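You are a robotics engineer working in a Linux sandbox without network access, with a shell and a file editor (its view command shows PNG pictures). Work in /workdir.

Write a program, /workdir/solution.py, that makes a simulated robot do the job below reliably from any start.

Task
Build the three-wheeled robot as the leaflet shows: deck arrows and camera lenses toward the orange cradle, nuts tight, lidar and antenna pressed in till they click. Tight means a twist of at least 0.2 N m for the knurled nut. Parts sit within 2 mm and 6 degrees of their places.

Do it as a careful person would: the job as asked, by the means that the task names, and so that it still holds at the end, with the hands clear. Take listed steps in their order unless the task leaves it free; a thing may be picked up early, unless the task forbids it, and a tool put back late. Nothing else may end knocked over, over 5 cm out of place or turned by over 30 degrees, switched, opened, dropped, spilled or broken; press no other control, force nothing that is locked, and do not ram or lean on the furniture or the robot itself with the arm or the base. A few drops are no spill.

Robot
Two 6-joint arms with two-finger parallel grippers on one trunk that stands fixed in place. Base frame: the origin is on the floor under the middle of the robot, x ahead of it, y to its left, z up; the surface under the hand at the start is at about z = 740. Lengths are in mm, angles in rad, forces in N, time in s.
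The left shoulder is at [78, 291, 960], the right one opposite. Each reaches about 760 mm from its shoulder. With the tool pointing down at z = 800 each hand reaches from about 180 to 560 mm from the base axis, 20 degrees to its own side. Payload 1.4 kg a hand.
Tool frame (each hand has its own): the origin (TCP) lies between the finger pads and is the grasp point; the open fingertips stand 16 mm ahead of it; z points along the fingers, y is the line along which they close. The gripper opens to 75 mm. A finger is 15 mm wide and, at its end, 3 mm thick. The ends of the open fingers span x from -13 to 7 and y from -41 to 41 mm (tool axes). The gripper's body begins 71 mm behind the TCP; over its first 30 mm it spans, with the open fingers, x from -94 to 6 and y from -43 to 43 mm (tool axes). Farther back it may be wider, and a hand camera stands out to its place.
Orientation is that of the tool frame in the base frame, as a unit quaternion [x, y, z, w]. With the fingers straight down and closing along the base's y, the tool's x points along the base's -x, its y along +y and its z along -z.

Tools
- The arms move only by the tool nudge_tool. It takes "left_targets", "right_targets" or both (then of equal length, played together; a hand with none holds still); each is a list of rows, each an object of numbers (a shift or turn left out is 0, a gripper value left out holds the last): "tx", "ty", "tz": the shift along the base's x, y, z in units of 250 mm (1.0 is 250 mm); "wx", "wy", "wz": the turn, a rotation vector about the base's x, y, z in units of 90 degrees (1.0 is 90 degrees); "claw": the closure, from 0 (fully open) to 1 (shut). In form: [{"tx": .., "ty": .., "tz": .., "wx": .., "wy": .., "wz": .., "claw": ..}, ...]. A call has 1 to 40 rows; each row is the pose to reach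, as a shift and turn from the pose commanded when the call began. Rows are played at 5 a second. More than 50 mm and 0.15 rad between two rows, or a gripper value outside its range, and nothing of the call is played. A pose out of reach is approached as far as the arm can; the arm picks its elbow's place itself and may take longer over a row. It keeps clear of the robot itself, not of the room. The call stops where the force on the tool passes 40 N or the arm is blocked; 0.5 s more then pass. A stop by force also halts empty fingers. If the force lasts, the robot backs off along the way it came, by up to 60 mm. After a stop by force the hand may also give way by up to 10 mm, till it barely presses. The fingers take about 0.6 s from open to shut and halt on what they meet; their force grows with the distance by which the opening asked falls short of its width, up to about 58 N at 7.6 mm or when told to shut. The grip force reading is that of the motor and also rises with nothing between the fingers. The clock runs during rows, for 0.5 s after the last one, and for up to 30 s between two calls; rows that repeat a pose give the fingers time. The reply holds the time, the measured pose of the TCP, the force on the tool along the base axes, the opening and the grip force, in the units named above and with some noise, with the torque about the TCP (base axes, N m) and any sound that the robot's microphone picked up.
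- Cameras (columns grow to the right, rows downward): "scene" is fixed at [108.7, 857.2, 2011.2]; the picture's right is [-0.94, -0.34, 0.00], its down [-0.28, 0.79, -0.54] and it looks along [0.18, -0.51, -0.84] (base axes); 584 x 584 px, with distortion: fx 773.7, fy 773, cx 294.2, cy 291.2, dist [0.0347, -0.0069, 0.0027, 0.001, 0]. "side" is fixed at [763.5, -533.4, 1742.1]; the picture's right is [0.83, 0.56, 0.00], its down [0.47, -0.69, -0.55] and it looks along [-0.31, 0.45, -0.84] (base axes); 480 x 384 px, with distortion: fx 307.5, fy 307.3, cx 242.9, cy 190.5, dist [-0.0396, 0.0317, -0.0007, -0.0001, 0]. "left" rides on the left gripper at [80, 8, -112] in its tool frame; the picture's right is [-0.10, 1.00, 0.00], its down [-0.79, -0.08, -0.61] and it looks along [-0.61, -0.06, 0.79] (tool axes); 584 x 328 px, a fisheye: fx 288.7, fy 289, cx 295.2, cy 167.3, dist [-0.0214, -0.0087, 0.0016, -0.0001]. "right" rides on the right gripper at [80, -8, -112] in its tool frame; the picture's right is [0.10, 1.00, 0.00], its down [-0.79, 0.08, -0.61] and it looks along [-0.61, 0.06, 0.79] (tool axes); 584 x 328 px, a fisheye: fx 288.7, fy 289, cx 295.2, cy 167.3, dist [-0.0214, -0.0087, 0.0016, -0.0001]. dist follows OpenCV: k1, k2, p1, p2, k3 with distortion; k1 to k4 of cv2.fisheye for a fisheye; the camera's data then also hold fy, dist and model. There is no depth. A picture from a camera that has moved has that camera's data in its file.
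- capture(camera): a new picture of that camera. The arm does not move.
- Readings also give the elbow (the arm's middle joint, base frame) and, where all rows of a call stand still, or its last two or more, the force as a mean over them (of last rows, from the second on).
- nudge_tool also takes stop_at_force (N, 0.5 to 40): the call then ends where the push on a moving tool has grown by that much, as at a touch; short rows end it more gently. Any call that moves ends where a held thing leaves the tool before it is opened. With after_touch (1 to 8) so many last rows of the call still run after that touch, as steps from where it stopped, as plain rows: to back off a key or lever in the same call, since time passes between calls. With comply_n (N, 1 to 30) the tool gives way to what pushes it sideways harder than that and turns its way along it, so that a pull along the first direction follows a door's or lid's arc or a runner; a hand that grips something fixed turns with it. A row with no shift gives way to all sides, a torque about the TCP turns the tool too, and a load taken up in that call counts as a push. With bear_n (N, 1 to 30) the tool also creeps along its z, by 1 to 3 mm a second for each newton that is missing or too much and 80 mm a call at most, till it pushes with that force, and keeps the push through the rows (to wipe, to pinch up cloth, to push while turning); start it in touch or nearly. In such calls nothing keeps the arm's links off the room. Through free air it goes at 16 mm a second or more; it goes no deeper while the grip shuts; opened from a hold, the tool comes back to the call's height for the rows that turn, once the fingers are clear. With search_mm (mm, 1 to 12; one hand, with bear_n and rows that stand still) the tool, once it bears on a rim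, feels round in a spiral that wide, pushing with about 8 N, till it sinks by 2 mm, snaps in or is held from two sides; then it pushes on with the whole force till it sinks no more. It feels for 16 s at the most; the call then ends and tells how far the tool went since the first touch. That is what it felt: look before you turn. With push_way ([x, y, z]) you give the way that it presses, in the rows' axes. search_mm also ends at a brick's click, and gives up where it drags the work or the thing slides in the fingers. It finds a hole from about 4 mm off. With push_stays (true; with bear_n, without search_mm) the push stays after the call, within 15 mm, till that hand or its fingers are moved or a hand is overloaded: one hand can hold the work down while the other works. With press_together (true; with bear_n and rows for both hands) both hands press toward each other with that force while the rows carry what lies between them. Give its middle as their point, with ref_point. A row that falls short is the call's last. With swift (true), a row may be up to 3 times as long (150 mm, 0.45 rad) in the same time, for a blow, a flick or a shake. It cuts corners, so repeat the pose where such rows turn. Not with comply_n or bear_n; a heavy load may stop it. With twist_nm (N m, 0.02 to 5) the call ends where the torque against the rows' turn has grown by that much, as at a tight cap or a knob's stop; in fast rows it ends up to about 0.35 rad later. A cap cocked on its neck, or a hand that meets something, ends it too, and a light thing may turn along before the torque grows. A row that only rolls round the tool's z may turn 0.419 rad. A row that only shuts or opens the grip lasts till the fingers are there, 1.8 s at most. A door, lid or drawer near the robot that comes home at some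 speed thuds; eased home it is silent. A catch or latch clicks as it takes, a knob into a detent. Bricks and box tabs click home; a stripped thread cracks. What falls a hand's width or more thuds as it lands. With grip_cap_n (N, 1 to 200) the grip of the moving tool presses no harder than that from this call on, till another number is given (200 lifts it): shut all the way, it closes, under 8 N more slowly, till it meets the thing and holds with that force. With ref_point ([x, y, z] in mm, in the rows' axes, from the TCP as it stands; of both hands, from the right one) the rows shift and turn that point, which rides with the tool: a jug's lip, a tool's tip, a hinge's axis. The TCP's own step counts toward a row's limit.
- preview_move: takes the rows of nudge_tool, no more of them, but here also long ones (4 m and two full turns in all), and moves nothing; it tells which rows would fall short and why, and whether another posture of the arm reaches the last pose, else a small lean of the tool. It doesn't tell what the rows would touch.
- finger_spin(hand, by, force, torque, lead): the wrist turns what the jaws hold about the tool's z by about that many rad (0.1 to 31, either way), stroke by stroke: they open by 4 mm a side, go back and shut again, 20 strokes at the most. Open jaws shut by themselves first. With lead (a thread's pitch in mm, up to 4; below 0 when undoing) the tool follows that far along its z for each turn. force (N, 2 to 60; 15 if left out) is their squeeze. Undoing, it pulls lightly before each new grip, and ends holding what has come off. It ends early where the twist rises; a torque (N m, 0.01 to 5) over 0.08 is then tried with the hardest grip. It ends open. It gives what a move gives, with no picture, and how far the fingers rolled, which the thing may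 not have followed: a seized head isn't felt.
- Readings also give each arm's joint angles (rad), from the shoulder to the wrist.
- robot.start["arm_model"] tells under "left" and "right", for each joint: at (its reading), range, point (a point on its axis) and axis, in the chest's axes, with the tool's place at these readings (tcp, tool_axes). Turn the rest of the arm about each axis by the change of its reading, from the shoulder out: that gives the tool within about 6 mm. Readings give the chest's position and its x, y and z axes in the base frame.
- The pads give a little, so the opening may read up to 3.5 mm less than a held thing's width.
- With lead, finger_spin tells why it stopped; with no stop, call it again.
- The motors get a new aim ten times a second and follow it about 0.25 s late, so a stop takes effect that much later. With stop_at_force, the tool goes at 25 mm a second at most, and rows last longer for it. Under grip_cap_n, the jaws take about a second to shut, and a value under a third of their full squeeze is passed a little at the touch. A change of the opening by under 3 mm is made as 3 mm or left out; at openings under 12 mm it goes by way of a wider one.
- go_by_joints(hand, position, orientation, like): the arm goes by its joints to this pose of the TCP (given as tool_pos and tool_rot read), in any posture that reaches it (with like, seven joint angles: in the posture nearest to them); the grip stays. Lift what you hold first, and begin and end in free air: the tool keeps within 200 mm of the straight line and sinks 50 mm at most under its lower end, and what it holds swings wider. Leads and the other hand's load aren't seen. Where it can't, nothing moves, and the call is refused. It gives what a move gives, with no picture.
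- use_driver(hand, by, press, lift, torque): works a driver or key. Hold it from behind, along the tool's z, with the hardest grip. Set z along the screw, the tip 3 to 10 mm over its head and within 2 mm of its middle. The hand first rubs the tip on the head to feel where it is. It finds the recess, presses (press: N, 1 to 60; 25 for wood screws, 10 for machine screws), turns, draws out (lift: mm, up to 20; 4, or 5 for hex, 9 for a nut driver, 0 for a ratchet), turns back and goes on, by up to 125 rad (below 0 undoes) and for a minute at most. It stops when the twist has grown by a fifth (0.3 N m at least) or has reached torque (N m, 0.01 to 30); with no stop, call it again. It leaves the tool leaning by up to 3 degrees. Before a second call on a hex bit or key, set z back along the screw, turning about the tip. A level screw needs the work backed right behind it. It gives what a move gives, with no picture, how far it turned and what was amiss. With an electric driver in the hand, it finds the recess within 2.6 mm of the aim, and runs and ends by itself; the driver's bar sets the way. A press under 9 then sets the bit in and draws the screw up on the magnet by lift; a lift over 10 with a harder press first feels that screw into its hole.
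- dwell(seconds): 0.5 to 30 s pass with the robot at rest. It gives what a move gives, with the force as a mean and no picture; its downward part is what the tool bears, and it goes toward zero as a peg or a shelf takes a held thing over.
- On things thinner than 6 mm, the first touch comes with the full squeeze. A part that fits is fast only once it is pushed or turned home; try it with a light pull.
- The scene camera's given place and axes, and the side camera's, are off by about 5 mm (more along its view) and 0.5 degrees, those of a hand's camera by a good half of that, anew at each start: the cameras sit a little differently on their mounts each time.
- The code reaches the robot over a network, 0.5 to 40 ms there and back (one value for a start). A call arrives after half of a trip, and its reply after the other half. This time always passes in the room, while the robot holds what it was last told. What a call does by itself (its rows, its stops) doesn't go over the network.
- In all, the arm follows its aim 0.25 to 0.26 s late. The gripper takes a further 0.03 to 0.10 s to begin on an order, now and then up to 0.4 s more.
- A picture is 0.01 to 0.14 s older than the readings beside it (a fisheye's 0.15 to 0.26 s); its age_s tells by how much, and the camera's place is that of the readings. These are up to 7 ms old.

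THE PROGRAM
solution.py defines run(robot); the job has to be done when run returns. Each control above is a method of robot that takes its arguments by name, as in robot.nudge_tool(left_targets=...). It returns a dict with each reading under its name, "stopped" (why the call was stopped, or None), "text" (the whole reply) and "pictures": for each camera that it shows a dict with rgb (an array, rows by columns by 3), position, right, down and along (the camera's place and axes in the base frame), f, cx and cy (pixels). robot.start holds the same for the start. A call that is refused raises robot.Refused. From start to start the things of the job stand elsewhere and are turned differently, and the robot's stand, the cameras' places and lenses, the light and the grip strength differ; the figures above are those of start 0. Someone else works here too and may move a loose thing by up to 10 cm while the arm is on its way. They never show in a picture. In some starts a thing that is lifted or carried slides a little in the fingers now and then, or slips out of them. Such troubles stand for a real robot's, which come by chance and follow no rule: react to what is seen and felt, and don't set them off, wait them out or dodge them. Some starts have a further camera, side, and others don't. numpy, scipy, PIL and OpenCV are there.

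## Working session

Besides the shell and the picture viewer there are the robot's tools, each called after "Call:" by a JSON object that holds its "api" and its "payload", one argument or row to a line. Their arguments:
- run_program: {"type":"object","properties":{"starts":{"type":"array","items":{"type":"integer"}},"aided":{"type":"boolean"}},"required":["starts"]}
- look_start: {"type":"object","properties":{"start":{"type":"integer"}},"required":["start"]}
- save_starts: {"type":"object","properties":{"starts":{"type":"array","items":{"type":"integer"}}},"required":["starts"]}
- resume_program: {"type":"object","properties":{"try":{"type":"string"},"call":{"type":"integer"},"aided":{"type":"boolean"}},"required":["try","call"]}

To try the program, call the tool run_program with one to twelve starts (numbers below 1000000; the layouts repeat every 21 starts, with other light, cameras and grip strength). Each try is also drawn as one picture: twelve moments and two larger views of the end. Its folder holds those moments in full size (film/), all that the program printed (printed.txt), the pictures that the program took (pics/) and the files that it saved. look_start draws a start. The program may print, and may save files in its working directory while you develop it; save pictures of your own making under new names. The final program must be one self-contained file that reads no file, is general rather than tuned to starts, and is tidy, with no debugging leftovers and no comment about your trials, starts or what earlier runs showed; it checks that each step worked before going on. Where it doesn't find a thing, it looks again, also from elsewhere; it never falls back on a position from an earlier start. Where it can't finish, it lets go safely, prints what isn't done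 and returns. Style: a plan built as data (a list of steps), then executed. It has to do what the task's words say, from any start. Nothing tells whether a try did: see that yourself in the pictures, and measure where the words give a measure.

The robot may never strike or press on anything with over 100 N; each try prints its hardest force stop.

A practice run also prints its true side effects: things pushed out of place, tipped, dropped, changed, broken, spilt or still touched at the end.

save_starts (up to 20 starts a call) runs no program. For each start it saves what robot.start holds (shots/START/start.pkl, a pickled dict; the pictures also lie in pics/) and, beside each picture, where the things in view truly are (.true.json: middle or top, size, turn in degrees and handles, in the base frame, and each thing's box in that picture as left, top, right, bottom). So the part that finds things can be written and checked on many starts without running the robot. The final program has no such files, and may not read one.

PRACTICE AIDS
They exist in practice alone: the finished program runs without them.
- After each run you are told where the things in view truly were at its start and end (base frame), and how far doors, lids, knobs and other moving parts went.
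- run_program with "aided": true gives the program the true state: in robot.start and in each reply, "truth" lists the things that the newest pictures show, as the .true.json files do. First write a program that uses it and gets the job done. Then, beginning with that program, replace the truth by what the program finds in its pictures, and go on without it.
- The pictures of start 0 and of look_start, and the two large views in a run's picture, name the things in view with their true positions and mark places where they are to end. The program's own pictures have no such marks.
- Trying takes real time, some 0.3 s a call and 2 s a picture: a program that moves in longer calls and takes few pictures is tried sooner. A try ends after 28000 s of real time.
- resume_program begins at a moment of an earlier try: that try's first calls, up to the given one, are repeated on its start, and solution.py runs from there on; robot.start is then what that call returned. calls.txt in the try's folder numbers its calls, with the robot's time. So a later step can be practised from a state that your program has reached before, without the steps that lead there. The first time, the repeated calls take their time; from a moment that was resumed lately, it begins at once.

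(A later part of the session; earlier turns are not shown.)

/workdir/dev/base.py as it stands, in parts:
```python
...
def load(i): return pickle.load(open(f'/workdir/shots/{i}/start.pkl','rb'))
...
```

```bash
cd /workdir; cat dev/dims.py dev/explore_lib.py dev/base.py tmp/t1.py tmp/show.py tmp/mm.py
```

```text
# parametric models for offline fitting
D0=dict(
 plate_top=28,plate_t=4,hex_a=95,hex_b=80,stud_r=64.5,stud_w=3,stud_top=130,cr_in=57,cr_out=95,cr_w=18.5,cr_t=4,cr_h=10,lip_w=13,lip_t=4,
 blk_in=81,blk_out=90,blk_w=15,blk_top=33,blk_mid=24,wood_a=94,wood_b=79,
 deck_r=85,deck_t=5,hole_r=3.6,hole_c=64.5,bat_x=-7,bat_hx=18.7,bat_hy=36.7,bat_top=17,wall=3,cmp_x=53,cmp_hx=17.7,cmp_hy=28.7,cmp_top=12,
 ar_x=-12,ar_y=60,uar_x=-27,uar_y=-49,
 cam_x=57,cam_hx=12.7,cam_hy=33.7,cam_top=11,ring_r=18.5,ring_in=10.5,ring_top=18,sock_x=-31,sock_y=52,sock_r=7.5,sock_in=4,sock_top=15,
 db_x=14,db_y=18,db_z=17,db_zb=17,mot_r=12.5,mot_end=-46,cap=-39,wh_in=20,wh_out=41,wh_r=26,hub_r=19,
 sp_r=7,sp_in=3.6,sh_l=15,lg_l=25,nut_r=13,nut_top=17,nut_mid=6,nut_hub=8,nut_in=3,
 bt_x=36,bt_y=18,bt_z=30,cp_x=28,cp_y=17,cp_z=22,st_x=12,st_y=33,st_z=28,
 li_r=23,li_top=50,li_bot=10,li_peg=10,li_r2=21,li_mid=26,an_r=5.5,an_bot=10,an_mid=36,an_top=110,an_r1=3.8,an_r2=3,
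 f_x=7,f_tipx=-8,f_tip=16,f_tipt=3,f_kz=-2,f_kt=6.5,f_kx=-22,f_bz=-50,f_bt=27,f_bx=-66,f_bi=2)
def models(d):
    g=type('d',(),d); M={}
    def hexa(a,b):
        w=(b-a*.5)/np.sin(np.pi/3); return [carry(turn('z',k*2*np.pi/3),(a,s*w,0))[:2] for k in range(3) for s in(-1,1)]
    def cradle(m): return [box(xs,(s*y0,s*(g.cr_w+g.cr_t)),(g.plate_top,g.plate_top+g.cr_h),m) for s in(-1,1) for xs,y0 in(((g.cr_in,g.cr_out),g.cr_w),((g.cr_in,g.cr_in+g.lip_t),g.lip_w),((g.cr_out-g.lip_t,g.cr_out),g.lip_w))]
    M['chassis']=[prism(hexa(g.hex_a,g.hex_b),g.plate_top-g.plate_t,g.plate_top,'plate'),prism(hexa(g.wood_a,g.wood_b),0,g.plate_top-g.plate_t,'wood'),*cradle('orange'),*threefold(cradle('black'))[6:],
      *threefold([cylinder(g.stud_w,g.plate_top,g.stud_top,'steel',(-g.stud_r,0),sides=16),box((-g.blk_out,-g.blk_in),(-g.blk_w,g.blk_w),(g.blk_mid,g.blk_top),'dark'),box((-g.blk_out,-g.wood_b),(-g.blk_w,g.blk_w),(0,g.blk_mid),'wood')])]
    holes=threefold([cylinder(g.hole_r,1,g.deck_t+.05,'hole',(-g.hole_c,0),sides=12)])
    def arrow(x,y): return [prism([(x+7,y-11.5),(x+7,y+11.5),(x+21,y)],1,g.deck_t+.1,'orange'),box((x-4,x+7),(y-5,y+5),(1,g.deck_t+.1),'orange')]
    M['lower']=[cylinder(g.deck_r,0,g.deck_t,'teal',sides=72),*holes,*rim(g.bat_x,g.bat_hx,g.bat_hy,g.wall,g.deck_t,g.bat_top),*rim(g.cmp_x,g.cmp_hx,g.cmp_hy,g.wall,g.deck_t,g.cmp_top),*arrow(g.ar_x,g.ar_y),*arrow(g.ar_x,-g.ar_y)]
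    M['upper']=[cylinder(g.deck_r,0,g.deck_t,'white',sides=72),*holes,*rim(g.cam_x,g.cam_hx,g.cam_hy,g.wall,g.deck_t,g.cam_top),cylinder(g.ring_r,g.deck_t,g.ring_top,'black',sides=32),cylinder(g.ring_in,g.deck_t,g.ring_top+.05,'hole'),
      cylinder(g.sock_r,g.deck_t,g.sock_top,'brass',(g.sock_x,g.sock_y)),cylinder(g.sock_in,g.deck_t,g.sock_top+.05,'hole',(g.sock_x,g.sock_y),sides=12),*arrow(g.uar_x-8,g.uar_y)]
    M['drive']=[box((-g.db_x,g.db_x),(-g.db_y,g.db_y),(-g.db_zb,g.db_z),'alloy'),*moved(turn('y',np.pi/2),[cylinder(g.mot_r,g.cap,-g.db_x,'steel'),cylinder(g.mot_r,g.mot_end,g.cap,'black'),cylinder(g.wh_r,g.wh_in,g.wh_out,'black'),cylinder(g.hub_r,g.wh_in,g.wh_out+.5,'blue')])]
    for n,l,m in(('short',g.sh_l,'black'),('long',g.lg_l,'red')): M[n]=[cylinder(g.sp_r,-l,l,m),cylinder(g.sp_in,-l-.05,l+.05,'hole',sides=12)]
    M['nut']=[cylinder(g.nut_r,g.nut_mid,g.nut_top,'brass'),cylinder(g.nut_hub,0,g.nut_mid,'brass'),cylinder(g.nut_in,-.05,g.nut_top+.05,'hole',sides=12)]
    M['battery']=[box((-g.bt_y,g.bt_y),(-g.bt_x,g.bt_x),(0,g.bt_z),'yellow')]
    M['computer']=[box((-g.cp_y,g.cp_y),(-g.cp_x,g.cp_x),(0,g.cp_z),'purple')]
    M['stereo']=[box((-g.st_x,g.st_x),(-g.st_y,g.st_y),(0,g.st_z),'alloy')]
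    M['lidar']=[cylinder(g.li_r,g.li_bot,g.li_mid,'dark',sides=32),cylinder(g.li_r2,g.li_mid,g.li_top,'dark',sides=32),cylinder(g.li_peg,0,g.li_bot,'dark')]
    M['antenna']=[cylinder(g.an_r,g.an_bot,g.an_mid,'black',sides=16),cylinder(g.an_r1,g.an_mid,g.an_top,'black',top_radius=g.an_r2,sides=16)]
    def sec(z,x0,y0,y1): return [(x,y,z) for x in(x0,g.f_x) for y in(y0,y1)]
    f=[(np.array(sec(g.f_tip,g.f_tipx,0,g.f_tipt)+sec(g.f_kz,g.f_kx,0,g.f_kt),float),'gripper'),(np.array(sec(g.f_kz,g.f_kx,0,g.f_kt)+sec(g.f_bz,g.f_bx,g.f_bi,g.f_bt),float),'gripper')]
    M['finger+']=f; M['finger-']=[(p*(1,-1,1),m) for p,m in f]
    M['palm']=[box((-96,9),(-66,66),(-90,-46),'unknown')]
    return M
import numpy as np, pickle
from scipy.spatial.transform import Rotation as Rot
np.set_printoptions(precision=2,suppress=True,linewidth=200)
def Rx(a): c,s=np.cos(a),np.sin(a); return np.array([[1,0,0],[0,c,-s],[0,s,c]])
def Ry(a): c,s=np.cos(a),np.sin(a); return np.array([[c,0,s],[0,1,0],[-s,0,c]])
def Rz(a): c,s=np.cos(a),np.sin(a); return np.array([[c,-s,0],[s,c,0],[0,0,1]])
def pose(R=np.eye(3),p=(0,0,0)):
    T=np.eye(4); T[:3,:3]=R; T[:3,3]=p; return T
def inv(T): return pose(T[:3,:3].T,-T[:3,:3].T@T[:3,3])
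def logR(R): return Rot.from_matrix(R).as_rotvec()
def expR(w): return Rot.from_rotvec(w).as_matrix()
SIDE={'left':-1,'right':1}
LO=np.array([-2.5,-1.535,0.035,-1.535,-1.535,-2.059]); HI=np.array([2.5,2.059,3.054,1.535,1.535,2.059])
def base(h): return np.array([60.,-300.*SIDE[h],960.])
def fk(h,q):
    R=Rz(q[0]); p=base(h)+R@[20,0,0]
    p=p+R@Ry(q[1])@[0,0,264]; p=p+R@Ry(q[1]+q[2])@[-60,0,245]
    R=R@Ry(q[1]+q[2]+q[3]); p=p+R@[0,0,74]; R=R@Rx(q[4])@Rz(q[5])
    return pose(R,p+R@[44,0,166.3])
def ik(h,T):
    R=T[:3,:3]; W=T[:3,3]-R@[44,0,166.3]-base(h)
    a=np.arctan2(W[1],W[0]); M=Rz(-a)@R
    b=-np.arcsin(M[1,2]); pitch=np.arctan2(M[0,2],M[2,2])%(2*np.pi); c=np.arctan2(M[1,0],M[1,1])
    x=np.hypot(W[0],W[1])-20-74*np.sin(pitch); z=W[2]-74*np.cos(pitch)
    L1,L2=264,np.hypot(60,245); cs=(x*x+z*z-L1*L1-L2*L2)/(2*L1*L2)
    if abs(cs)>1: return None
    e=np.arccos(cs); q1=np.arctan2(x,z)-np.arctan2(L2*np.sin(e),L1+L2*np.cos(e)); q2=e+np.arctan2(60,245)
    q=np.array([a,q1,q2,pitch-q1-q2,b,c])
    return q if (q>LO+.02).all() and (q<HI-.02).all() else None
def joints(h,r):
    q=np.array(r[h+'_joint angles']); s=SIDE[h]
    return np.array([s*q[0],q[1],q[3],q[4],s*(q[5]-np.pi/2),s*q[6]])
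def readT(h,r): return pose(Rot.from_quat(r[h+'_tool_rot']).as_matrix(),r[h+'_tool_pos'])
def toolR(az,tilt,roll=0,side=0):
    return Rz(np.radians(az))@Ry(np.pi-np.radians(tilt))@Rx(np.radians(side))@Rz(np.radians(roll))
class X:
    def __init__(s,robot):
        s.robot=robot; s.r=robot.start; s.cmd={h:readT(h,s.r) for h in SIDE}; s.log=[]; s.n=0
    def T(s,h): return readT(h,s.r)
    def rows(s,h,Ts,claw=None,**kw):
        T0=s.cmd[h]; rows=[]
        for T in Ts:
            d=(T[:3,3]-T0[:3,3])/250; w=logR(T[:3,:3]@T0[:3,:3].T)/(np.pi/2)
            row=dict(zip(('tx','ty','tz','wx','wy','wz'),map(float,[*d,*w])))
            if claw is not None: row['claw']=claw
            rows.append(row)
        r=s.r=s.robot.nudge_tool(**{h+'_targets':rows},**kw); s.cmd[h]=Ts[-1]
        extra={k:v for k,v in r.items() if not any(k.startswith(p) for p in('left_','right_','chest','text','pictures','truth','left joints','right joints')) and k!='t' and v is not None}
        if extra: print('  !',extra)
        if r['stopped'] or any('out of reach' in k for k in r): s.cmd[h]=s.T(h)
        s.log.append(dict(kind='move',h=h,cmd=Ts[-1],r={k:v for k,v in r.items() if k!='pictures'}))
        return r
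    def line(s,h,T,step=40,claw=None,hold=1,**kw):
        T0=s.cmd[h]; d=T[:3,3]-T0[:3,3]; w=logR(T[:3,:3]@T0[:3,:3].T)
        n=int(max(np.linalg.norm(d)/step,np.linalg.norm(w)/0.13))+1
        return s.rows(h,[pose(expR(w*i/n)@T0[:3,:3],T0[:3,3]+d*i/n) for i in range(1,n+1)]+[T]*hold,claw,**kw)
    def go(s,h,T,claw=None,zmin=None):
        q0=ik(h,s.cmd[h]); q1=ik(h,T)
        if q1 is None: print('unreachable',T[:3,3]); return None
        if q0 is None: q0=joints(h,s.r)
        n=2
        while True:
            Ts=[fk(h,q0+(q1-q0)*i/n) for i in range(n+1)]
            if max(np.linalg.norm(a[:3,3]-b[:3,3])/42 for a,b in zip(Ts,Ts[1:]))<1 and max(np.linalg.norm(logR(a[:3,:3]@b[:3,:3].T))/.13 for a,b in zip(Ts,Ts[1:]))<1: break
            n+=1
        return s.rows(h,Ts[1:]+[T,T],claw)
    def cap(s,c,tag=''):
        r=s.robot.capture(camera=c); s.n+=1
        s.log.append(dict(kind='pic',cam=c,tag=tag,pic=r['pictures'][c],r={k:v for k,v in s.r.items() if k!='pictures'},truth=r.get('truth')))
        return r
    def view(s,h,target,dist,tilt,roll=0,side=0,ang=20,zmin=0,tag=''):
        az=np.degrees(np.arctan2(*(np.array(target)-base(h))[1::-1]))
        R=toolR(az,tilt,roll,side); d=R@Ry(-np.radians(ang))@[0,0,1]
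        while True:
            p=np.array(target)-d*dist-R@[80,-8*SIDE[h],-112]
            if p[2]>=zmin: break
            dist+=5
        if s.go(h,pose(R,p)) is None: return
        print('view',s.n,tag,h,dist,s.T(h)[:3,3]-p,np.degrees(logR(s.T(h)[:3,:3]@R.T)),s.r[h+'_force'])
        return s.cap(h,tag)
    def dump(s): pickle.dump(s.log,open('log.pkl','wb'))
import pickle,json,glob,numpy as np,cv2
from scipy.spatial.transform import Rotation as Rot
def load(i): return pickle.load(open(f'/workdir/shots/{i}/start.pkl','rb'))
def things(i):
    out={}
    for f in glob.glob(f'/workdir/shots/{i}/pics/*.true.json'):
        for t in json.load(open(f))['things']:
            out[(t['name'],tuple(t['centre']))]=t
    return list(out.values())
def loadpic(path):
    d=json.load(open(path[:-4]+'.json')); d['rgb']=cv2.imread(path)[...,::-1].copy(); return d
def camT(p):
    R=np.array([p['right'],p['down'],p['along']],float).T
    u,_,v=np.linalg.svd(R); T=np.eye(4); T[:3,:3]=u@v; T[:3,3]=p['position']; return T
def proj(p,X,T=None):
    if T is None: T=camT(p)
    c=(np.asarray(X,float)-T[:3,3])@T[:3,:3]
    k=p['dist']
    if p['model']=='fisheye':
        r=np.hypot(c[...,0],c[...,1])+1e-9; th=np.arctan2(r,c[...,2]); t2=th*th
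        d=th*(1+t2*(k[0]+t2*(k[1]+t2*(k[2]+t2*k[3]))))/r
        x,y=c[...,0]*d,c[...,1]*d
    else:
        x,y=c[...,0]/c[...,2],c[...,1]/c[...,2]; r2=x*x+y*y
        g=1+r2*(k[0]+r2*(k[1]+r2*k[4]))
        x,y=x*g+2*k[2]*x*y+k[3]*(r2+2*x*x), y*g+k[2]*(r2+2*y*y)+2*k[3]*x*y
    return np.stack([x*p['f']+p['cx'],y*p['fy']+p['cy']],-1)
def ortho(p,z,x0,x1,y0,y1,s=1.0,T=None):
    xs=np.arange(x1,x0,-1/s); ys=np.arange(y1,y0,-1/s)
    X,Y=np.meshgrid(xs,ys,indexing='ij')
    uv=proj(p,np.stack([X,Y,np.full_like(X,z)],-1),T).astype(np.float32)
    return cv2.remap(p['rgb'],uv[...,0],uv[...,1],cv2.INTER_CUBIC)
def save(path,rgb): cv2.imwrite(path,np.ascontiguousarray(rgb[...,::-1]))
def rays(p,uv):
    uv=np.asarray(uv,float); x=(uv[...,0]-p['cx'])/p['f']; y=(uv[...,1]-p['cy'])/p['fy']; k=p['dist']
    if p['model']=='fisheye':
        d=np.hypot(x,y)+1e-12; th=d.copy()
        for _ in range(8): t2=th*th; th=d/(1+t2*(k[0]+t2*(k[1]+t2*(k[2]+t2*k[3]))))
        return np.stack([x/d*np.sin(th),y/d*np.sin(th),np.cos(th)],-1)
    a,b=x.copy(),y.copy()
    for _ in range(8):
        r2=a*a+b*b; g=1+r2*(k[0]+r2*(k[1]+r2*k[4]))
        a,b=(x-2*k[2]*a*b-k[3]*(r2+2*a*a))/g,(y-k[2]*(r2+2*b*b)-2*k[3]*a*b)/g
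    v=np.stack([a,b,np.ones_like(a)],-1); return v/np.linalg.norm(v,axis=-1,keepdims=True)
def runlog(run): return pickle.load(open(glob.glob(f'/workdir/runs/{run}*/log.pkl')[0],'rb'))
def pics(run): return [e for e in runlog(run) if e['kind']=='pic']
exec(open('/workdir/dev/devvis.py').read())
S=Sight(); C=(380,30)
ch=S.add('chassis',shift(*C,BENCH)@turn('z',np.pi),spread(3,3,.01,.01,.01,1)); S.bench_area=np.array([[C[0]-220,C[1]-630],[C[0]+480,C[1]+560]])
for t in things(12):
    k,T=truthpose(t)
    if t['tilt']<50: S.add(k,T,spread(.7,.7,.5,1,1,1.5))
ims=[];n=0
for e in runlog('005'):
    read(S,e['r'])
    if e['kind']!='pic': continue
    n+=1; t=time.time(); p=S.take(e['cam'],e['pic']); out=[]
    if n<4: continue
    for b in [ch]+[b for b in S.bodies if b.kind in('lower','upper')]:
        s=S.fit(p,b)
        if s is not None: out.append(f'{b.kind[:2]}{s:.2f}')
    print(n,' '.join(out),f'{time.time()-t:.2f}s',end=' | ')
    if n in(5,10,19,30): ims.append(draw(S,p,S.bodies+S.fingers[e['cam']][:2],1.6,n))
    S.forget(p)
sheet(ims,2)
for h in HANDS:
    for b in JOINT_ERRORS: print(h,b,np.degrees(S.belief.values[h,b]))
    print(twist_between(np.eye(4),S.belief.values[h,'mount']))
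import sys,pickle; sys.path.insert(0,'/workdir/dev')
from base import *
# show.py run scale cols idx... (idx = n or n:x0,y0,x1,y1 ; r suffix rotates)
run,sc,cols=sys.argv[1],float(sys.argv[2]),int(sys.argv[3])
L=[e for e in pickle.load(open(glob.glob(f'/workdir/runs/{run}*/log.pkl')[0],'rb')) if e['kind']=='pic']
ims=[]
for a in sys.argv[4:]:
    rot=a.endswith('r'); a=a.rstrip('r'); n=int(a.split(':')[0]); im=L[n-1]['pic']['rgb']
    if ':' in a: x0,y0,x1,y1=map(int,a.split(':')[1].split(',')); im=im[y0:y1,x0:x1]
    if rot: im=im[::-1,::-1]
    im=cv2.resize(np.ascontiguousarray(im),None,fx=sc,fy=sc,interpolation=cv2.INTER_CUBIC); cv2.putText(im,str(n),(4,14),0,0.5,(255,255,0),1); ims.append(im)
H=max(i.shape[0] for i in ims);W=max(i.shape[1] for i in ims); rows=(len(ims)+cols-1)//cols
m=np.zeros((rows*H,cols*W,3),np.uint8)
for k,i in enumerate(ims): m[k//cols*H:k//cols*H+i.shape[0],k%cols*W:k%cols*W+i.shape[1]]=i
save('/workdir/tmp/a.png',m)
import sys,numpy as np,cv2
# usage: mm.py out scale cols files...
out,sc,cols=sys.argv[1],float(sys.argv[2]),int(sys.argv[3])
ims=[]
for f in sys.argv[4:]:
    im=cv2.imread(f); im=cv2.resize(im,None,fx=sc,fy=sc,interpolation=cv2.INTER_CUBIC if sc>1 else cv2.INTER_AREA)
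    cv2.putText(im,f.split('/')[-1][:-4],(4,14),0,0.5,(0,255,255),1); ims.append(im)
H=max(i.shape[0] for i in ims);W=max(i.shape[1] for i in ims)
rows=(len(ims)+cols-1)//cols
m=np.zeros((rows*H,cols*W,3),np.uint8)
for k,i in enumerate(ims): m[k//cols*H:k//cols*H+i.shape[0],k%cols*W:k%cols*W+i.shape[1]]=i
cv2.imwrite(out,m)
```

View /workdir/tmp/a.png

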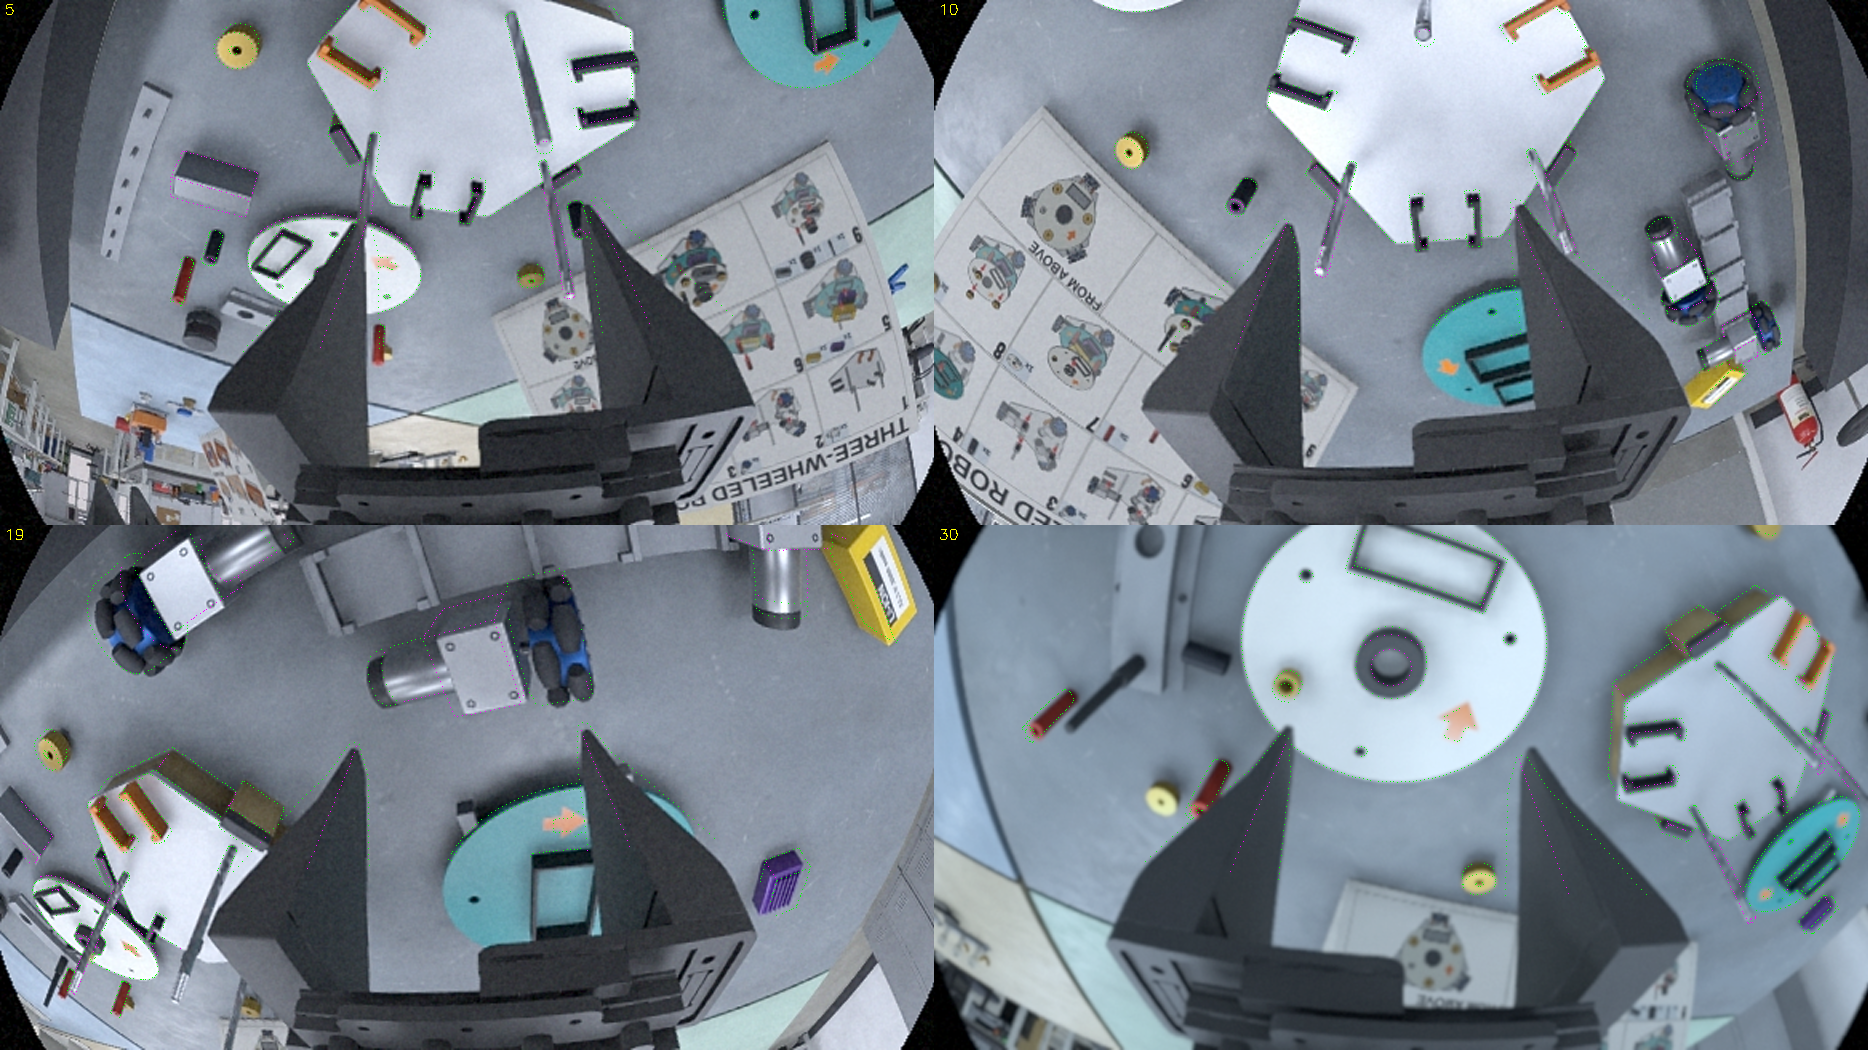

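View /workdir/start0/pics/000_scene.png

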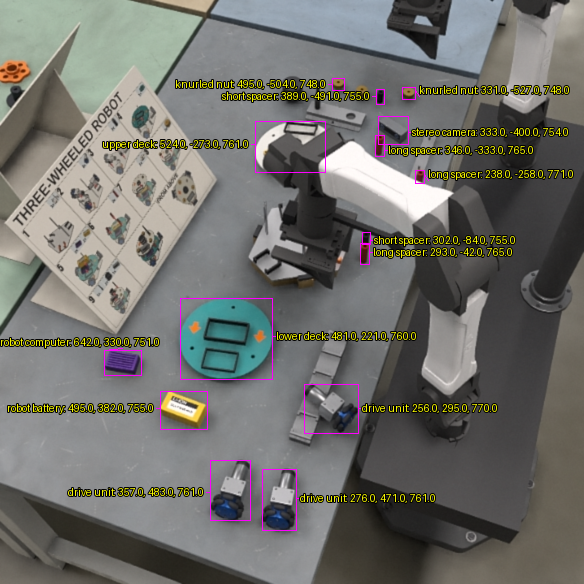

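```bash
cd /workdir; cat tmp/e1.py; cat tmp/tr.py; python tmp/tr.py | head -70; cat shots/0/pics/000_scene.true.json | head -c 1800
```

```text
def run(robot):
    x=X(robot)
    x.go('right',pose(toolR(-30,0),(274,-450,1000)))
    x.go('left',pose(toolR(-20,0),(330,250,1000)))
    for y in (150,20,-100):
        for (X_,Z) in ((690,900),(650,800)):
            x.view('left',(X_,y,Z),230,50 if Z>850 else 25,ang=22,zmin=880,tag='leaflet')
    x.go('left',pose(toolR(-30,0),(380,100,1000)))
    for tilt,roll,side in [(0,0,0),(-15,0,0),(20,0,0),(35,0,0),(0,60,0),(0,-60,0),(0,100,0),(0,-100,0),(10,0,30),(10,0,-30)]:
        r=x.view('left',(380,30,790),200,tilt,roll,side,zmin=910,tag='chassis')
        if r: print([t['name'] for t in r['truth']])
    x.cap('scene'); x.cap('side')
    x.go('left',pose(toolR(0,0),(380,300,1000)))
    for tg,nm in [((452,271,760),'ldeck'),((282,250,760),'drive'),((272,478,760),'batt'),((527,445,755),'comp')]:
        for tilt,roll in [(0,0),(25,0),(0,90),(0,-90)]:
            x.view('left',tg,150,tilt,roll,zmin=830,tag=nm)
        x.line('left',pose(x.cmd['left'][:3,:3],x.cmd['left'][:3,3]+[0,0,60]))
    x.go('left',pose(toolR(20,0),(280,450,1000)))
    for tg,nm in [((420,-205,760),'udeck'),((420,-360,780),'antenna'),((360,-430,760),'lidar'),((276,-156,755),'cam'),((574,-84,750),'nut'),((300,-280,760),'spacer')]:
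        for tilt,roll in [(0,0),(25,0),(0,90),(0,-90)]:
            r=x.view('right',tg,150,tilt,roll,zmin=880 if nm in('antenna','lidar','udeck') else 830,tag=nm)
        if r: print(r['truth'])
    x.dump()
import json,glob,collections
def things(i):
    out={}
    for f in glob.glob(f'/workdir/shots/{i}/pics/*.true.json'):
        for t in json.load(open(f))['things']:
            out[(t['name'],tuple(t.get('centre',t.get('top',[]))))]=t
    return list(out.values())
if __name__=='__main__':
    by=collections.defaultdict(list)
    for i in range(21):
        for t in things(i): by[t['name']].append((i,t))
    for n,l in by.items():
        print('==',n,len(l),l[0][1].get('size'),set(k for _,t in l for k in t))
        print(' '.join(f"{i}:({t['centre'][0]:.0f},{t['centre'][1]:.0f},{t['centre'][2]:.0f} y{t['yaw']:.0f} t{t['tilt']})" for i,t in l))
== drive unit 63 [93.0, 54.0, 54.0] {'centre', 'size', 'foot_top_z', 'yaw', 'name', 'box', 'tilt'}
0:(276,471,761 y98 t11) 0:(357,483,761 y94 t11) 0:(256,295,770 y160 t12) 1:(398,478,761 y-109 t12) 1:(331,258,761 y105 t12) 1:(354,69,761 y111 t11) 2:(418,382,761 y97 t16) 2:(391,255,771 y180 t0) 2:(391,170,771 y180 t0) 3:(463,478,761 y163 t12) 3:(341,305,771 y180 t0) 3:(277,153,761 y-53 t13) 4:(363,390,761 y154 t12) 4:(292,208,767 y175 t11) 4:(271,70,761 y101 t20) 5:(527,472,761 y-142 t23) 5:(344,281,770 y129 t9) 5:(391,170,771 y180 t0) 6:(426,464,761 y174 t18) 6:(341,305,771 y180 t0) 6:(341,220,771 y180 t0) 7:(535,377,761 y-18 t11) 7:(391,155,771 y180 t0) 7:(391,70,771 y180 t0) 8:(502,519,761 y10 t14) 8:(502,445,761 y4 t20) 8:(286,175,761 y83 t11) 9:(376,290,761 y81 t22) 9:(423,463,761 y-3 t20) 9:(400,82,761 y175 t11) 10:(391,440,771 y180 t0) 10:(517,462,761 y-23 t11) 10:(465,352,761 y-2 t11) 11:(291,340,771 y180 t0) 11:(266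,450,761 y-122 t12) 11:(238,-81,761 y91 t12) 12:(241,390,771 y180 t0) 12:(282,250,761 y93 t12) 12:(203,150,761 y-86 t12) 13:(391,440,771 y180 t0) 13:(391,355,771 y180 t0) 13:(377,565,761 y-77 t17) 14:(234,364,761 y76 t17) 14:(471,480,761 y135 t11) 14:(291,170,771 y180 t0) 15:(391,440,771 y180 t0) 15:(402,582,761 y-62 t11) 15:(447,259,761 y-41 t12) 16:(510,486,761 y10 t12) 16:(241,285,761 y-106 t14) 16:(317,480,761 y38 t11) 17:(291,440,771 y180 t0) 17:(291,355,771 y180 t0) 17:(291,270,771 y180 t0) 18:(322,367,761 y-174 t17) 18:(341,205,771 y180 t0) 18:(341,120,771 y180 t0) 19:(296,493,761 y148 t16) 19:(291,355,771 y180 t0) 19:(291,270,771 y180 t0) 20:(368,406,761 y-82 t24) 20:(441,305,771 y180 t0) 20:(377,113,761 y-85 t21)
== short spacer 63 [15.0, 15.0, 30.0] {'centre', 'size', 'foot_top_z', 'yaw', 'name', 'box', 'tilt'}
0:(378,-236,755 y-61 t0) 0:(302,-84,755 y15 t0) 0:(389,-491,755 y90 t0) 1:(379,-289,755 y103 t0) 1:(449,-526,755 y94 t0) 1:(448,-144,755 y166 t0) 2:(387,83,755 y-48 t0) 2:(341,-39,755 y-141 t0) 2:(708,-329,755 y-174 t0) 3:(378,-232,755 y71 t0) 3:(350,-159,755 y37 t0) 3:(339,-102,755 y-124 t0) 4:(386,61,755 y-102 t0) 4:(333,-16,755 y57 t0) 4:(407,-340,755 y-28 t0) 5:(389,9,755 y129 t0) 5:(394,-283,755 y93 t0) 5:(363,-477,755 y63 t0) 6:(310,5,755 y74 t0) 6:(313,99,755 y173 t0) 6:(305,-72,755 y-61 t0) 7:(372,-78,755 y85 t0) 7:(450,-476,755 y-131 t0) 7:(415,-280,755 y-19 t0) 8:(295,87,755 y-75 t0) 8:(343,-379,755 y54 t0) 8:(610,-322,755 y50 t0) 9:(420,-66,755 y163 t0) 9:(438,-337,755 y173 t0) 9:(523,-336,755 y-42 t0) 10:(368,99,755 y-31 t0) 10:(461,-267,755 y-93 t0) 10:(457,-365,755 y46 t0) 11:(276,-499,755 y-147 t0) 11:(219,136,755 y-60 t0) 11:(272,-258,755 y172 t0) 12:(528,3,755 y99 t0) 12:(455,-314,747 y174 t90) 12:(305,-242,755 y117 t0) 13:(362,17,755 y-129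 t0) 13:(353,-272,761 y-28 t0) 13:(598,-266,755 y-124 t0) 14:(285,-45,755 y93 t0) 14:(311,111,755 y-38 t0) 14:(242,-422,761 y21 t0) 15:(415,-57,755 y46 t0) 15:(457,-217,755 y90 t0) 15:(376,149,755 y-73 t0) 16:(233,98,755 y124 t0) 16:(547,-105,755 y46 t0) 16:(613,-149,755 y171 t0) 17:(253,205,755 y-137 t0) 17:(603,-223,755 y-26 t0) 17:(229,-419,755 y178 t0) 18:(349,-386,755 y-167 t0) 18:(294,-372,761 y171 t0) 18:(667,-293,755 y-10 t0) 19:(253,183,755 y179 t0) 19:(319,-73,755 y-5 t0) 19:(354,-324,755 y-56 t0) 20:(483,-130,755 y-64 t0) 20:(445,-276,755 y89 t0) 20:(463,-228,755 y159 t0)
== long spacer 63 [15.0, 15.0, 50.0] {'centre', 'size', 'foot_top_z', 'yaw', 'name', 'box', 'tilt'}
0:(346,-333,765 y-145 t0) 0:(238,-258,771 y46 t0) 0:(293,-42,765 y30 t0) 1:(384,-60,765 y72 t0) 1:(445,-477,765 y-46 t0) 1:(380,-208,765 y178 t0) 2:(335,-496,765 y86 t0) 2:(762,-375,765 y68 t0) 2:(341,-166,771 y-147 t0) 3:(565,-441,765 y-34 t0) 3:(499,-463,765 y-135 t0) 3:(418,-504,765 y-131 t0) 4:(342,-214,765 y-4 t0) 4:(331,-174,765 y42 t0) 4:(261,-267,747 y-76 t90) 5:(387,-67,765 y84 t0) 5:(596,-504,765 y17 t0) 5:(352,-23,765 y178 t0) 6:(517,-331,769 y81 t0) 6:(381,-503,765 y-12 t0) 6:(259,-360,765 y159 t0) 7:(394,-459,765 y111 t0) 7:(417,-634,765 y-85 t0) 7:(570,-458,756 y171 t67) 8:(268,-319,765 y-48 t0) 8:(308,-74,765 y158 t0) 8:(569,-442,765 y30 t0) 9:(420,16,765 y-125 t0) 9:(363,-14,765 y17 t0) 9:(482,-362,765 y52 t0) 10:(450,-179,765 y168 t0) 10:(610,-255,747 y-25 t90) 10:(350,-192,771 y-154 t0) 11:(349,-390,765 y-138 t0) 11:(238,-505,765 y133 t0) 11:(314,-393,765 y-81 t0) 12:(293,-310,765 y-78 t0) 12:(540,-296,765 y-65 t0) 12:(515,-433,765 y70 t0) 13:(342,-108,771 y-134 t0) 13:(679,-279,765 y-99 t0) 13:(309,-198,765 y96 t0) 14:(352,-408,765 y-141 t0) 14:(352,-506,765 y-76 t0) 14:(359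,-247,765 y-102 t0) 15:(426,-284,765 y54 t0) 15:(473,-273,765 y14 t0) 15:(439,-324,765 y-81 t0) 16:(249,-36,765 y161 t0) 16:(593,-352,765 y-41 t0) 16:(383,-482,765 y106 t0) 17:(268,15,765 y70 t0) 17:(253,68,765 y46 t0) 17:(294,-73,747 y-82 t90) 18:(626,-445,765 y91 t0) 18:(392,-430,765 y-174 t0) 18:(275,-281,765 y-59 t0) 19:(301,-121,765 y-54 t0) 19:(612,-155,765 y-109 t0) 19:(327,-179,765 y153 t0) 20:(372,-197,765 y-166 t0) 20:(405,-65,765 y40 t0) 20:(493,-358,765 y-117 t0)
== lower deck 21 [172.0, 172.0, 17.0] {'centre', 'size', 'foot_top_z', 'yaw', 'name', 'box', 'tilt'}
0:(481,221,760 y-170 t0) 1:(624,243,760 y180 t8) 2:(555,227,760 y-9 t0) 3:(511,281,760 y-2 t0) 4:(520,165,760 y-90 t0) 5:(601,221,760 y-95 t0) 6:(560,250,760 y-166 t0) 7:(603,211,756 y7 t5) 8:(559,250,760 y-180 t0) 9:(586,269,760 y-163 t0) 10:(623,302,760 y-179 t8) 11:(470,215,760 y-90 t0) 12:(452,271,760 y169 t0) 13:(570,315,760 y-90 t0) 14:(470,215,760 y-90 t0) 15:(612,318,760 y-6 t0) 16:(470,215,760 y-90 t0) 17:(470,315,760 y-90 t0) 18:(512,232,759 y169 t7) 19:(454,326,760 y7 t0) 20:(620,265,760 y-90 t0)
== upper deck 21 [172.0, 172.0, 18.0] {'centre', 'size', 'foot_top_z', 'yaw', 'name', 'box', 'tilt'}
0:(524,-273,761 y4 t8) 1:(570,-205,761 y-90 t0) 2:(570,-255,761 y-90 t0) 3:(520,-205,761 y-90 t0) 4:(551,-329,761 y-89 t0) 5:(570,-255,761 y-90 t0) 6:(553,-219,761 y179 t0) 7:(570,-355,761 y-90 t0) 8:(520,-205,761 y-90 t0) 9:(620,-205,761 y-90 t0) 10:(570,-155,761 y-90 t0) 11:(470,-255,761 y-90 t0) 12:(420,-205,761 y-90 t0) 13:(570,-155,761 y-90 t0) 14:(470,-255,761 y-90 t0) 15:(570,-155,761 y-90 t0) 16:(470,-255,761 y-90 t0) 17:(470,-155,761 y-90 t0) 18:(520,-305,761 y-90 t0) 19:(470,-155,761 y-90 t0) 20:(620,-205,761 y-90 t0)
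== robot battery 21 [72.0, 36.0, 30.0] {'centre', 'size', 'foot_top_z', 'yaw', 'name', 'box', 'tilt'}
0:(495,382,755 y178 t0) 1:(594,485,755 y-121 t0) 2:(530,408,755 y-180 t0) 3:(688,510,755 y146 t0) 4:(623,432,755 y53 t0) 5:(728,375,755 y-74 t0) 6:(656,427,755 y-175 t0) 7:(363,-21,755 y-25 t0) 8:(417,311,755 y103 t0) 9:(564,457,755 y82 t0) 10:(778,411,755 y47 t0) 11:(430,417,755 y-75 t0) 12:(272,478,755 y-144 t0) 13:(478,459,755 y-80 t0) 14:(606,350,755 y71 t0) 15:(601,540,755 y73 t0) 16:(468,404,755 y163 t0) 17:(577,522,755 y-84 t0) 18:(670,218,755 y1 t0) 19:(425,553,755 y90 t0) 20:(720,412,755 y167 t0)
== robot computer 21 [56.0, 34.0, 22.0] {'centre', 'size', 'foot_top_z', 'yaw', 'name', 'box', 'tilt'}
0:(642,330,751 y-171 t0) 1:(724,411,751 y-70 t0) 2:(727,384,751 y-175 t0) 3:(706,245,751 y48 t0) 4:(740,309,751 y-80 t0) 5:(383,438,751 y-15 t0) 6:(607,512,751 y109 t0) 7:(435,303,751 y78 t0) 8:(413,492,751 y-63 t0) 9:(757,462,751 y-168 t0) 10:(631,490,751 y-46 t0) 11:(611,296,751 y11 t0) 12:(527,445,751 y-178 t0) 13:(721,526,751 y74 t0) 14:(348,308,751 y92 t0) 15:(472,388,751 y94 t0) 16:(645,280,751 y-142 t0) 17:(351,538,751 y-69 t0) 18:(786,257,751 y149 t0) 19:(646,465,751 y34 t0) 20:(755,312,751 y152 t0)
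== stereo camera 21 [66.0, 24.0, 28.0] {'centre', 'size', 'foot_top_z', 'yaw', 'name', 'box', 'tilt'}
0:(333,-400,754 y155 t0) 1:(424,-402,754 y61 t0) 2:(428,-419,754 y138 t0) 3:(313,-468,754 y141 t0) 4:(416,-576,754 y46 t0) 5:(452,-455,754 y68 t0) 6:(405,-319,754 y1 t0) 7:(397,-168,754 y96 t0) 8:(369,-125,754 y-100 t0) 9:(478,-259,754 y-87 t0) 10:(344,-408,754 y128 t0) 11:(313,-193,754 y-166 t0) 12:(276,-156,754 y14 t0) 13:(780,-293,754 y65 t0) 14:(292,-389,754 y-100 t0) 15:(370,-416,754 y-31 t0) 16:(318,-355,754 y26 t0) 17:(661,-317,754 y-127 t0) 18:(385,-285,754 y110 t0) 19:(584,-412,754 y-51 t0) 20:(477,-464,754 y104 t0)
== knurled nut 42 [27.0, 27.0, 17.0] {'centre', 'size', 'foot_top_z', 'yaw', 'name', 'box', 'tilt'}
0:(495,-504,748 y130 t0) 0:(331,-527,748 y-50 t0) 1:(338,-82,748 y-121 t0) 1:(430,-307,748 y172 t0) 2:(411,-214,748 y-76 t0) 2:(692,-116,748 y-118 t0) 3:(400,-125,748 y-81 t0) 3:(620,-329,748 y67 t0) 4:(349,-409,748 y110 t0) 4:(406,-467,748 y37 t0) 5:(753,-381,748 y69 t0) 5:(419,-525,748 y23 t0) 6:(387,-146,748 y-110 t0) 6:(420,-265,748 y159 t0) 7:(340,-169,748 y167 t0) 7:(439,-535,748 y-120 t0) 8:(359,-212,748 y160 t0) 8:(670,-409,748 y48 t0) 9:(736,122,748 y138 t0) 9:(496,-126,748 y166 t0) 10:(430,-73,748 y-48 t0) 10:(446,-122,748 y-88 t0) 11:(336,-263,748 y121 t0) 11:(319,-344,748 y90 t0) 12:(240,-33,748 y3 t0) 12:(574,-84,748 y116 t0) 13:(406,-240,748 y175 t0) 13:(374,180,748 y-59 t0) 14:(575,-485,748 y81 t0) 14:(435,-371,748 y6 t0) 15:(383,-167,748 y152 t0) 15:(454,-134,748 y-174 t0) 16:(348,-424,748 y157 t0) 16:(257,-498,748 y-169 t0) 17:(587,-57,748 y86 t0) 17:(297,-318,748 y-114 t0) 18:(353,-523,748 y-143 t0) 18:(695,-334,748 y7 t0) 19:(350,-249,748 y-177 t0) 19:(295,-12,748 y-66 t0) 20:(451,-370,748 y-74 t0) 20:(678,-440,748 y-79 t0)
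{"time_s": 0.0, "things": [{"name": "drive unit", "centre": [276.0, 471.0, 761.0], "size": [93.0, 54.0, 54.0], "yaw": 98.0, "tilt": 11, "foot_top_z": [725.0, 797.0], "box": [262, 469, 296, 530]}, {"name": "drive unit", "centre": [357.0, 483.0, 761.0], "size": [93.0, 54.0, 54.0], "yaw": 94.0, "tilt": 11, "foot_top_z": [725.0, 797.0], "box": [210, 460, 250, 520]}, {"name": "drive unit", "centre": [256.0, 295.0, 770.0], "size": [93.0, 54.0, 54.0], "yaw": 160.0, "tilt": 12, "foot_top_z": [735.0, 806.0], "box": [304, 384, 358, 433]}, {"name": "short spacer", "centre": [378.0, -236.0, 755.0], "size": [15.0, 15.0, 30.0], "yaw": -61.0, "tilt": 0, "foot_top_z": [740.0, 770.0]}, {"name": "short spacer", "centre": [302.0, -84.0, 755.0], "size": [15.0, 15.0, 30.0], "yaw": 15.0, "tilt": 0, "foot_top_z": [740.0, 770.0], "box": [362, 232, 370, 244]}, {"name": "short spacer", "centre": [389.0, -491.0, 755.0], "size": [15.0, 15.0, 30.0], "yaw": 90.0, "tilt": 0, "foot_top_z": [740.0, 770.0], "box": [376, 89, 384, 104]}, {"name": "long spacer", "centre": [346.0, -333.0, 765.0], "size": [15.0, 15.0, 50.0], "yaw": -145.0, "tilt": 0, "foot_top_z": [740.0, 790.0], "box": [375, 135, 384, 156]}, {"name": "long spacer", "centre": [238.0, -258.0, 771.0], "size": [15.0, 15.0, 50.0], "yaw": 46.0, "tilt": 0, "foot_top_z": [746.0, 796.0], "box": [415, 170, 424, 183]}, {"name": "long spacer", "centre": [293.0, -42.0, 765.0], "size": [15.0, 15.0, 50.0], "yaw": 30.0, "tilt": 0, "foot_top_z": [740.0, 790.0], "box": [360, 243, 369, 264]}, {"name": "lower deck", "centre": [481.0, 221.0, 760.0], "size": [172.0, 172.0, 17.0], "yaw": -170.0, "tilt": 0, "foot_top_z": [752.0, 769.0], "box": [180, 298, 272, 379]}, {"name": "upper deck", "centre": [524.0, -273.0, 761.0], "size": [172.0, 172.0, 18.0], "yaw": 4.0, 
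```

```bash
cd /workdir; cat > tmp/sharp.py <<'E'
import sys; sys.path.insert(0,'dev')
from base import *
for i in range(40):
    s=load(i); o=[]
    for c in('left','right','scene'):
        im=s['pictures'][c]['rgb'].astype(np.float32); g=im.mean(2)
        a=cv2.GaussianBlur(g,(0,0),.7); b=cv2.GaussianBlur(g,(0,0),1.8)
        ga=np.hypot(cv2.Sobel(a,5,1,0),cv2.Sobel(a,5,0,1)); gb=np.hypot(cv2.Sobel(b,5,1,0),cv2.Sobel(b,5,0,1))
        m=gb>np.percentile(gb,98)
        n=np.median(abs(g-cv2.medianBlur(g,3))[gb<np.percentile(gb,30)])
        o.append(f'{c} {np.percentile(ga[m]/gb[m],80):.2f} n{n:.1f} {np.median(g):.0f}')
    print(i,i%21,' | '.join(o))
E
python tmp/sharp.py; python tmp/mm.py tmp/a.png 1.6 2 shots/17/pics/*scene.png shots/17/pics/*side.png shots/38/pics/*left.png shots/38/pics/*right.png
```

```text
0 0 left 1.75 n0.3 140 | right 1.64 n0.3 129 | scene 1.83 n0.3 118
1 1 left 1.72 n0.3 108 | right 1.68 n0.3 112 | scene 1.85 n0.7 119
2 2 left 1.61 n0.7 110 | right 1.75 n0.7 92 | scene 1.98 n0.7 116
3 3 left 1.72 n0.7 126 | right 1.82 n0.3 111 | scene 1.96 n0.3 104
4 4 left 1.72 n0.3 107 | right 1.94 n1.0 104 | scene 1.99 n0.3 121
5 5 left 1.69 n0.3 106 | right 1.91 n1.0 106 | scene 1.81 n0.3 121
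6 6 left 1.92 n0.7 159 | right 1.72 n1.0 153 | scene 2.01 n0.7 141
7 7 left 1.84 n0.3 81 | right 1.78 n0.3 86 | scene 1.99 n0.3 107
8 8 left 1.87 n0.3 136 | right 1.82 n0.3 107 | scene 1.99 n1.0 115
9 9 left 1.86 n0.7 104 | right 1.77 n1.0 99 | scene 2.02 n1.0 109
10 10 left 1.73 n0.3 118 | right 1.74 n0.3 114 | scene 1.90 n0.3 110
11 11 left 1.72 n0.3 124 | right 1.76 n0.7 142 | scene 1.97 n0.7 105
12 12 left 1.96 n1.0 103 | right 1.55 n0.3 135 | scene 1.87 n1.0 102
13 13 left 1.82 n0.3 87 | right 1.81 n1.0 101 | scene 1.95 n0.7 116
14 14 left 1.57 n1.0 112 | right 1.72 n0.7 123 | scene 1.88 n0.7 118
15 15 left 1.72 n0.3 118 | right 1.84 n0.7 102 | scene 2.01 n0.3 105
16 16 left 1.80 n0.3 130 | right 1.57 n0.3 136 | scene 1.77 n0.3 124
17 17 left 1.78 n1.0 117 | right 1.64 n0.3 126 | scene 2.01 n1.0 111
18 18 left 1.80 n0.3 128 | right 1.89 n0.3 126 | scene 1.93 n0.7 113
19 19 left 1.71 n0.3 98 | right 1.73 n0.3 114 | scene 1.80 n0.3 114
20 20 left 1.82 n0.3 111 | right 1.82 n0.3 121 | scene 1.98 n0.7 139
21 0 left 1.71 n0.7 140 | right 1.82 n0.7 135 | scene 2.05 n0.7 121
22 1 left 1.93 n0.3 99 | right 1.82 n0.3 97 | scene 1.84 n0.7 103
23 2 left 1.79 n1.0 99 | right 1.74 n0.7 113 | scene 2.01 n0.7 114
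24 3 left 1.83 n0.3 140 | right 1.63 n0.3 134 | scene 1.86 n0.7 141
25 4 left 1.93 n0.3 114 | right 1.86 n0.7 113 | scene 1.96 n0.3 121
26 5 left 1.60 n0.3 120 | right 1.73 n0.3 128 | scene 1.95 n0.7 116
27 6 left 1.88 n0.3 110 | right 1.82 n0.7 115 | scene 1.90 n0.7 110
28 7 left 1.85 n0.3 87 | right 1.63 n0.7 147 | scene 2.02 n0.3 126
29 8 left 1.82 n1.0 126 | right 1.82 n0.3 132 | scene 2.01 n0.3 130
30 9 left 1.73 n0.7 109 | right 1.64 n1.0 94 | scene 1.96 n0.3 112
31 10 left 1.82 n0.7 157 | right 1.66 n1.0 141 | scene 1.93 n0.3 131
32 11 left 1.78 n0.3 111 | right 1.77 n1.0 116 | scene 1.83 n0.7 100
33 12 left 1.74 n1.0 103 | right 1.53 n0.3 113 | scene 2.04 n1.0 105
34 13 left 1.69 n1.0 125 | right 1.73 n0.3 140 | scene 1.84 n0.7 149
35 14 left 1.80 n1.0 112 | right 1.62 n0.7 124 | scene 2.03 n1.0 107
36 15 left 1.99 n0.7 126 | right 1.82 n1.0 104 | scene 1.83 n0.7 114
37 16 left 1.72 n0.3 147 | right 1.59 n0.7 121 | scene 1.80 n0.3 124
38 17 left 1.81 n0.7 141 | right 1.85 n0.7 149 | scene 1.77 n0.7 125
39 18 left 1.63 n0.3 103 | right 1.77 n0.7 108 | scene 1.99 n0.7 106
```

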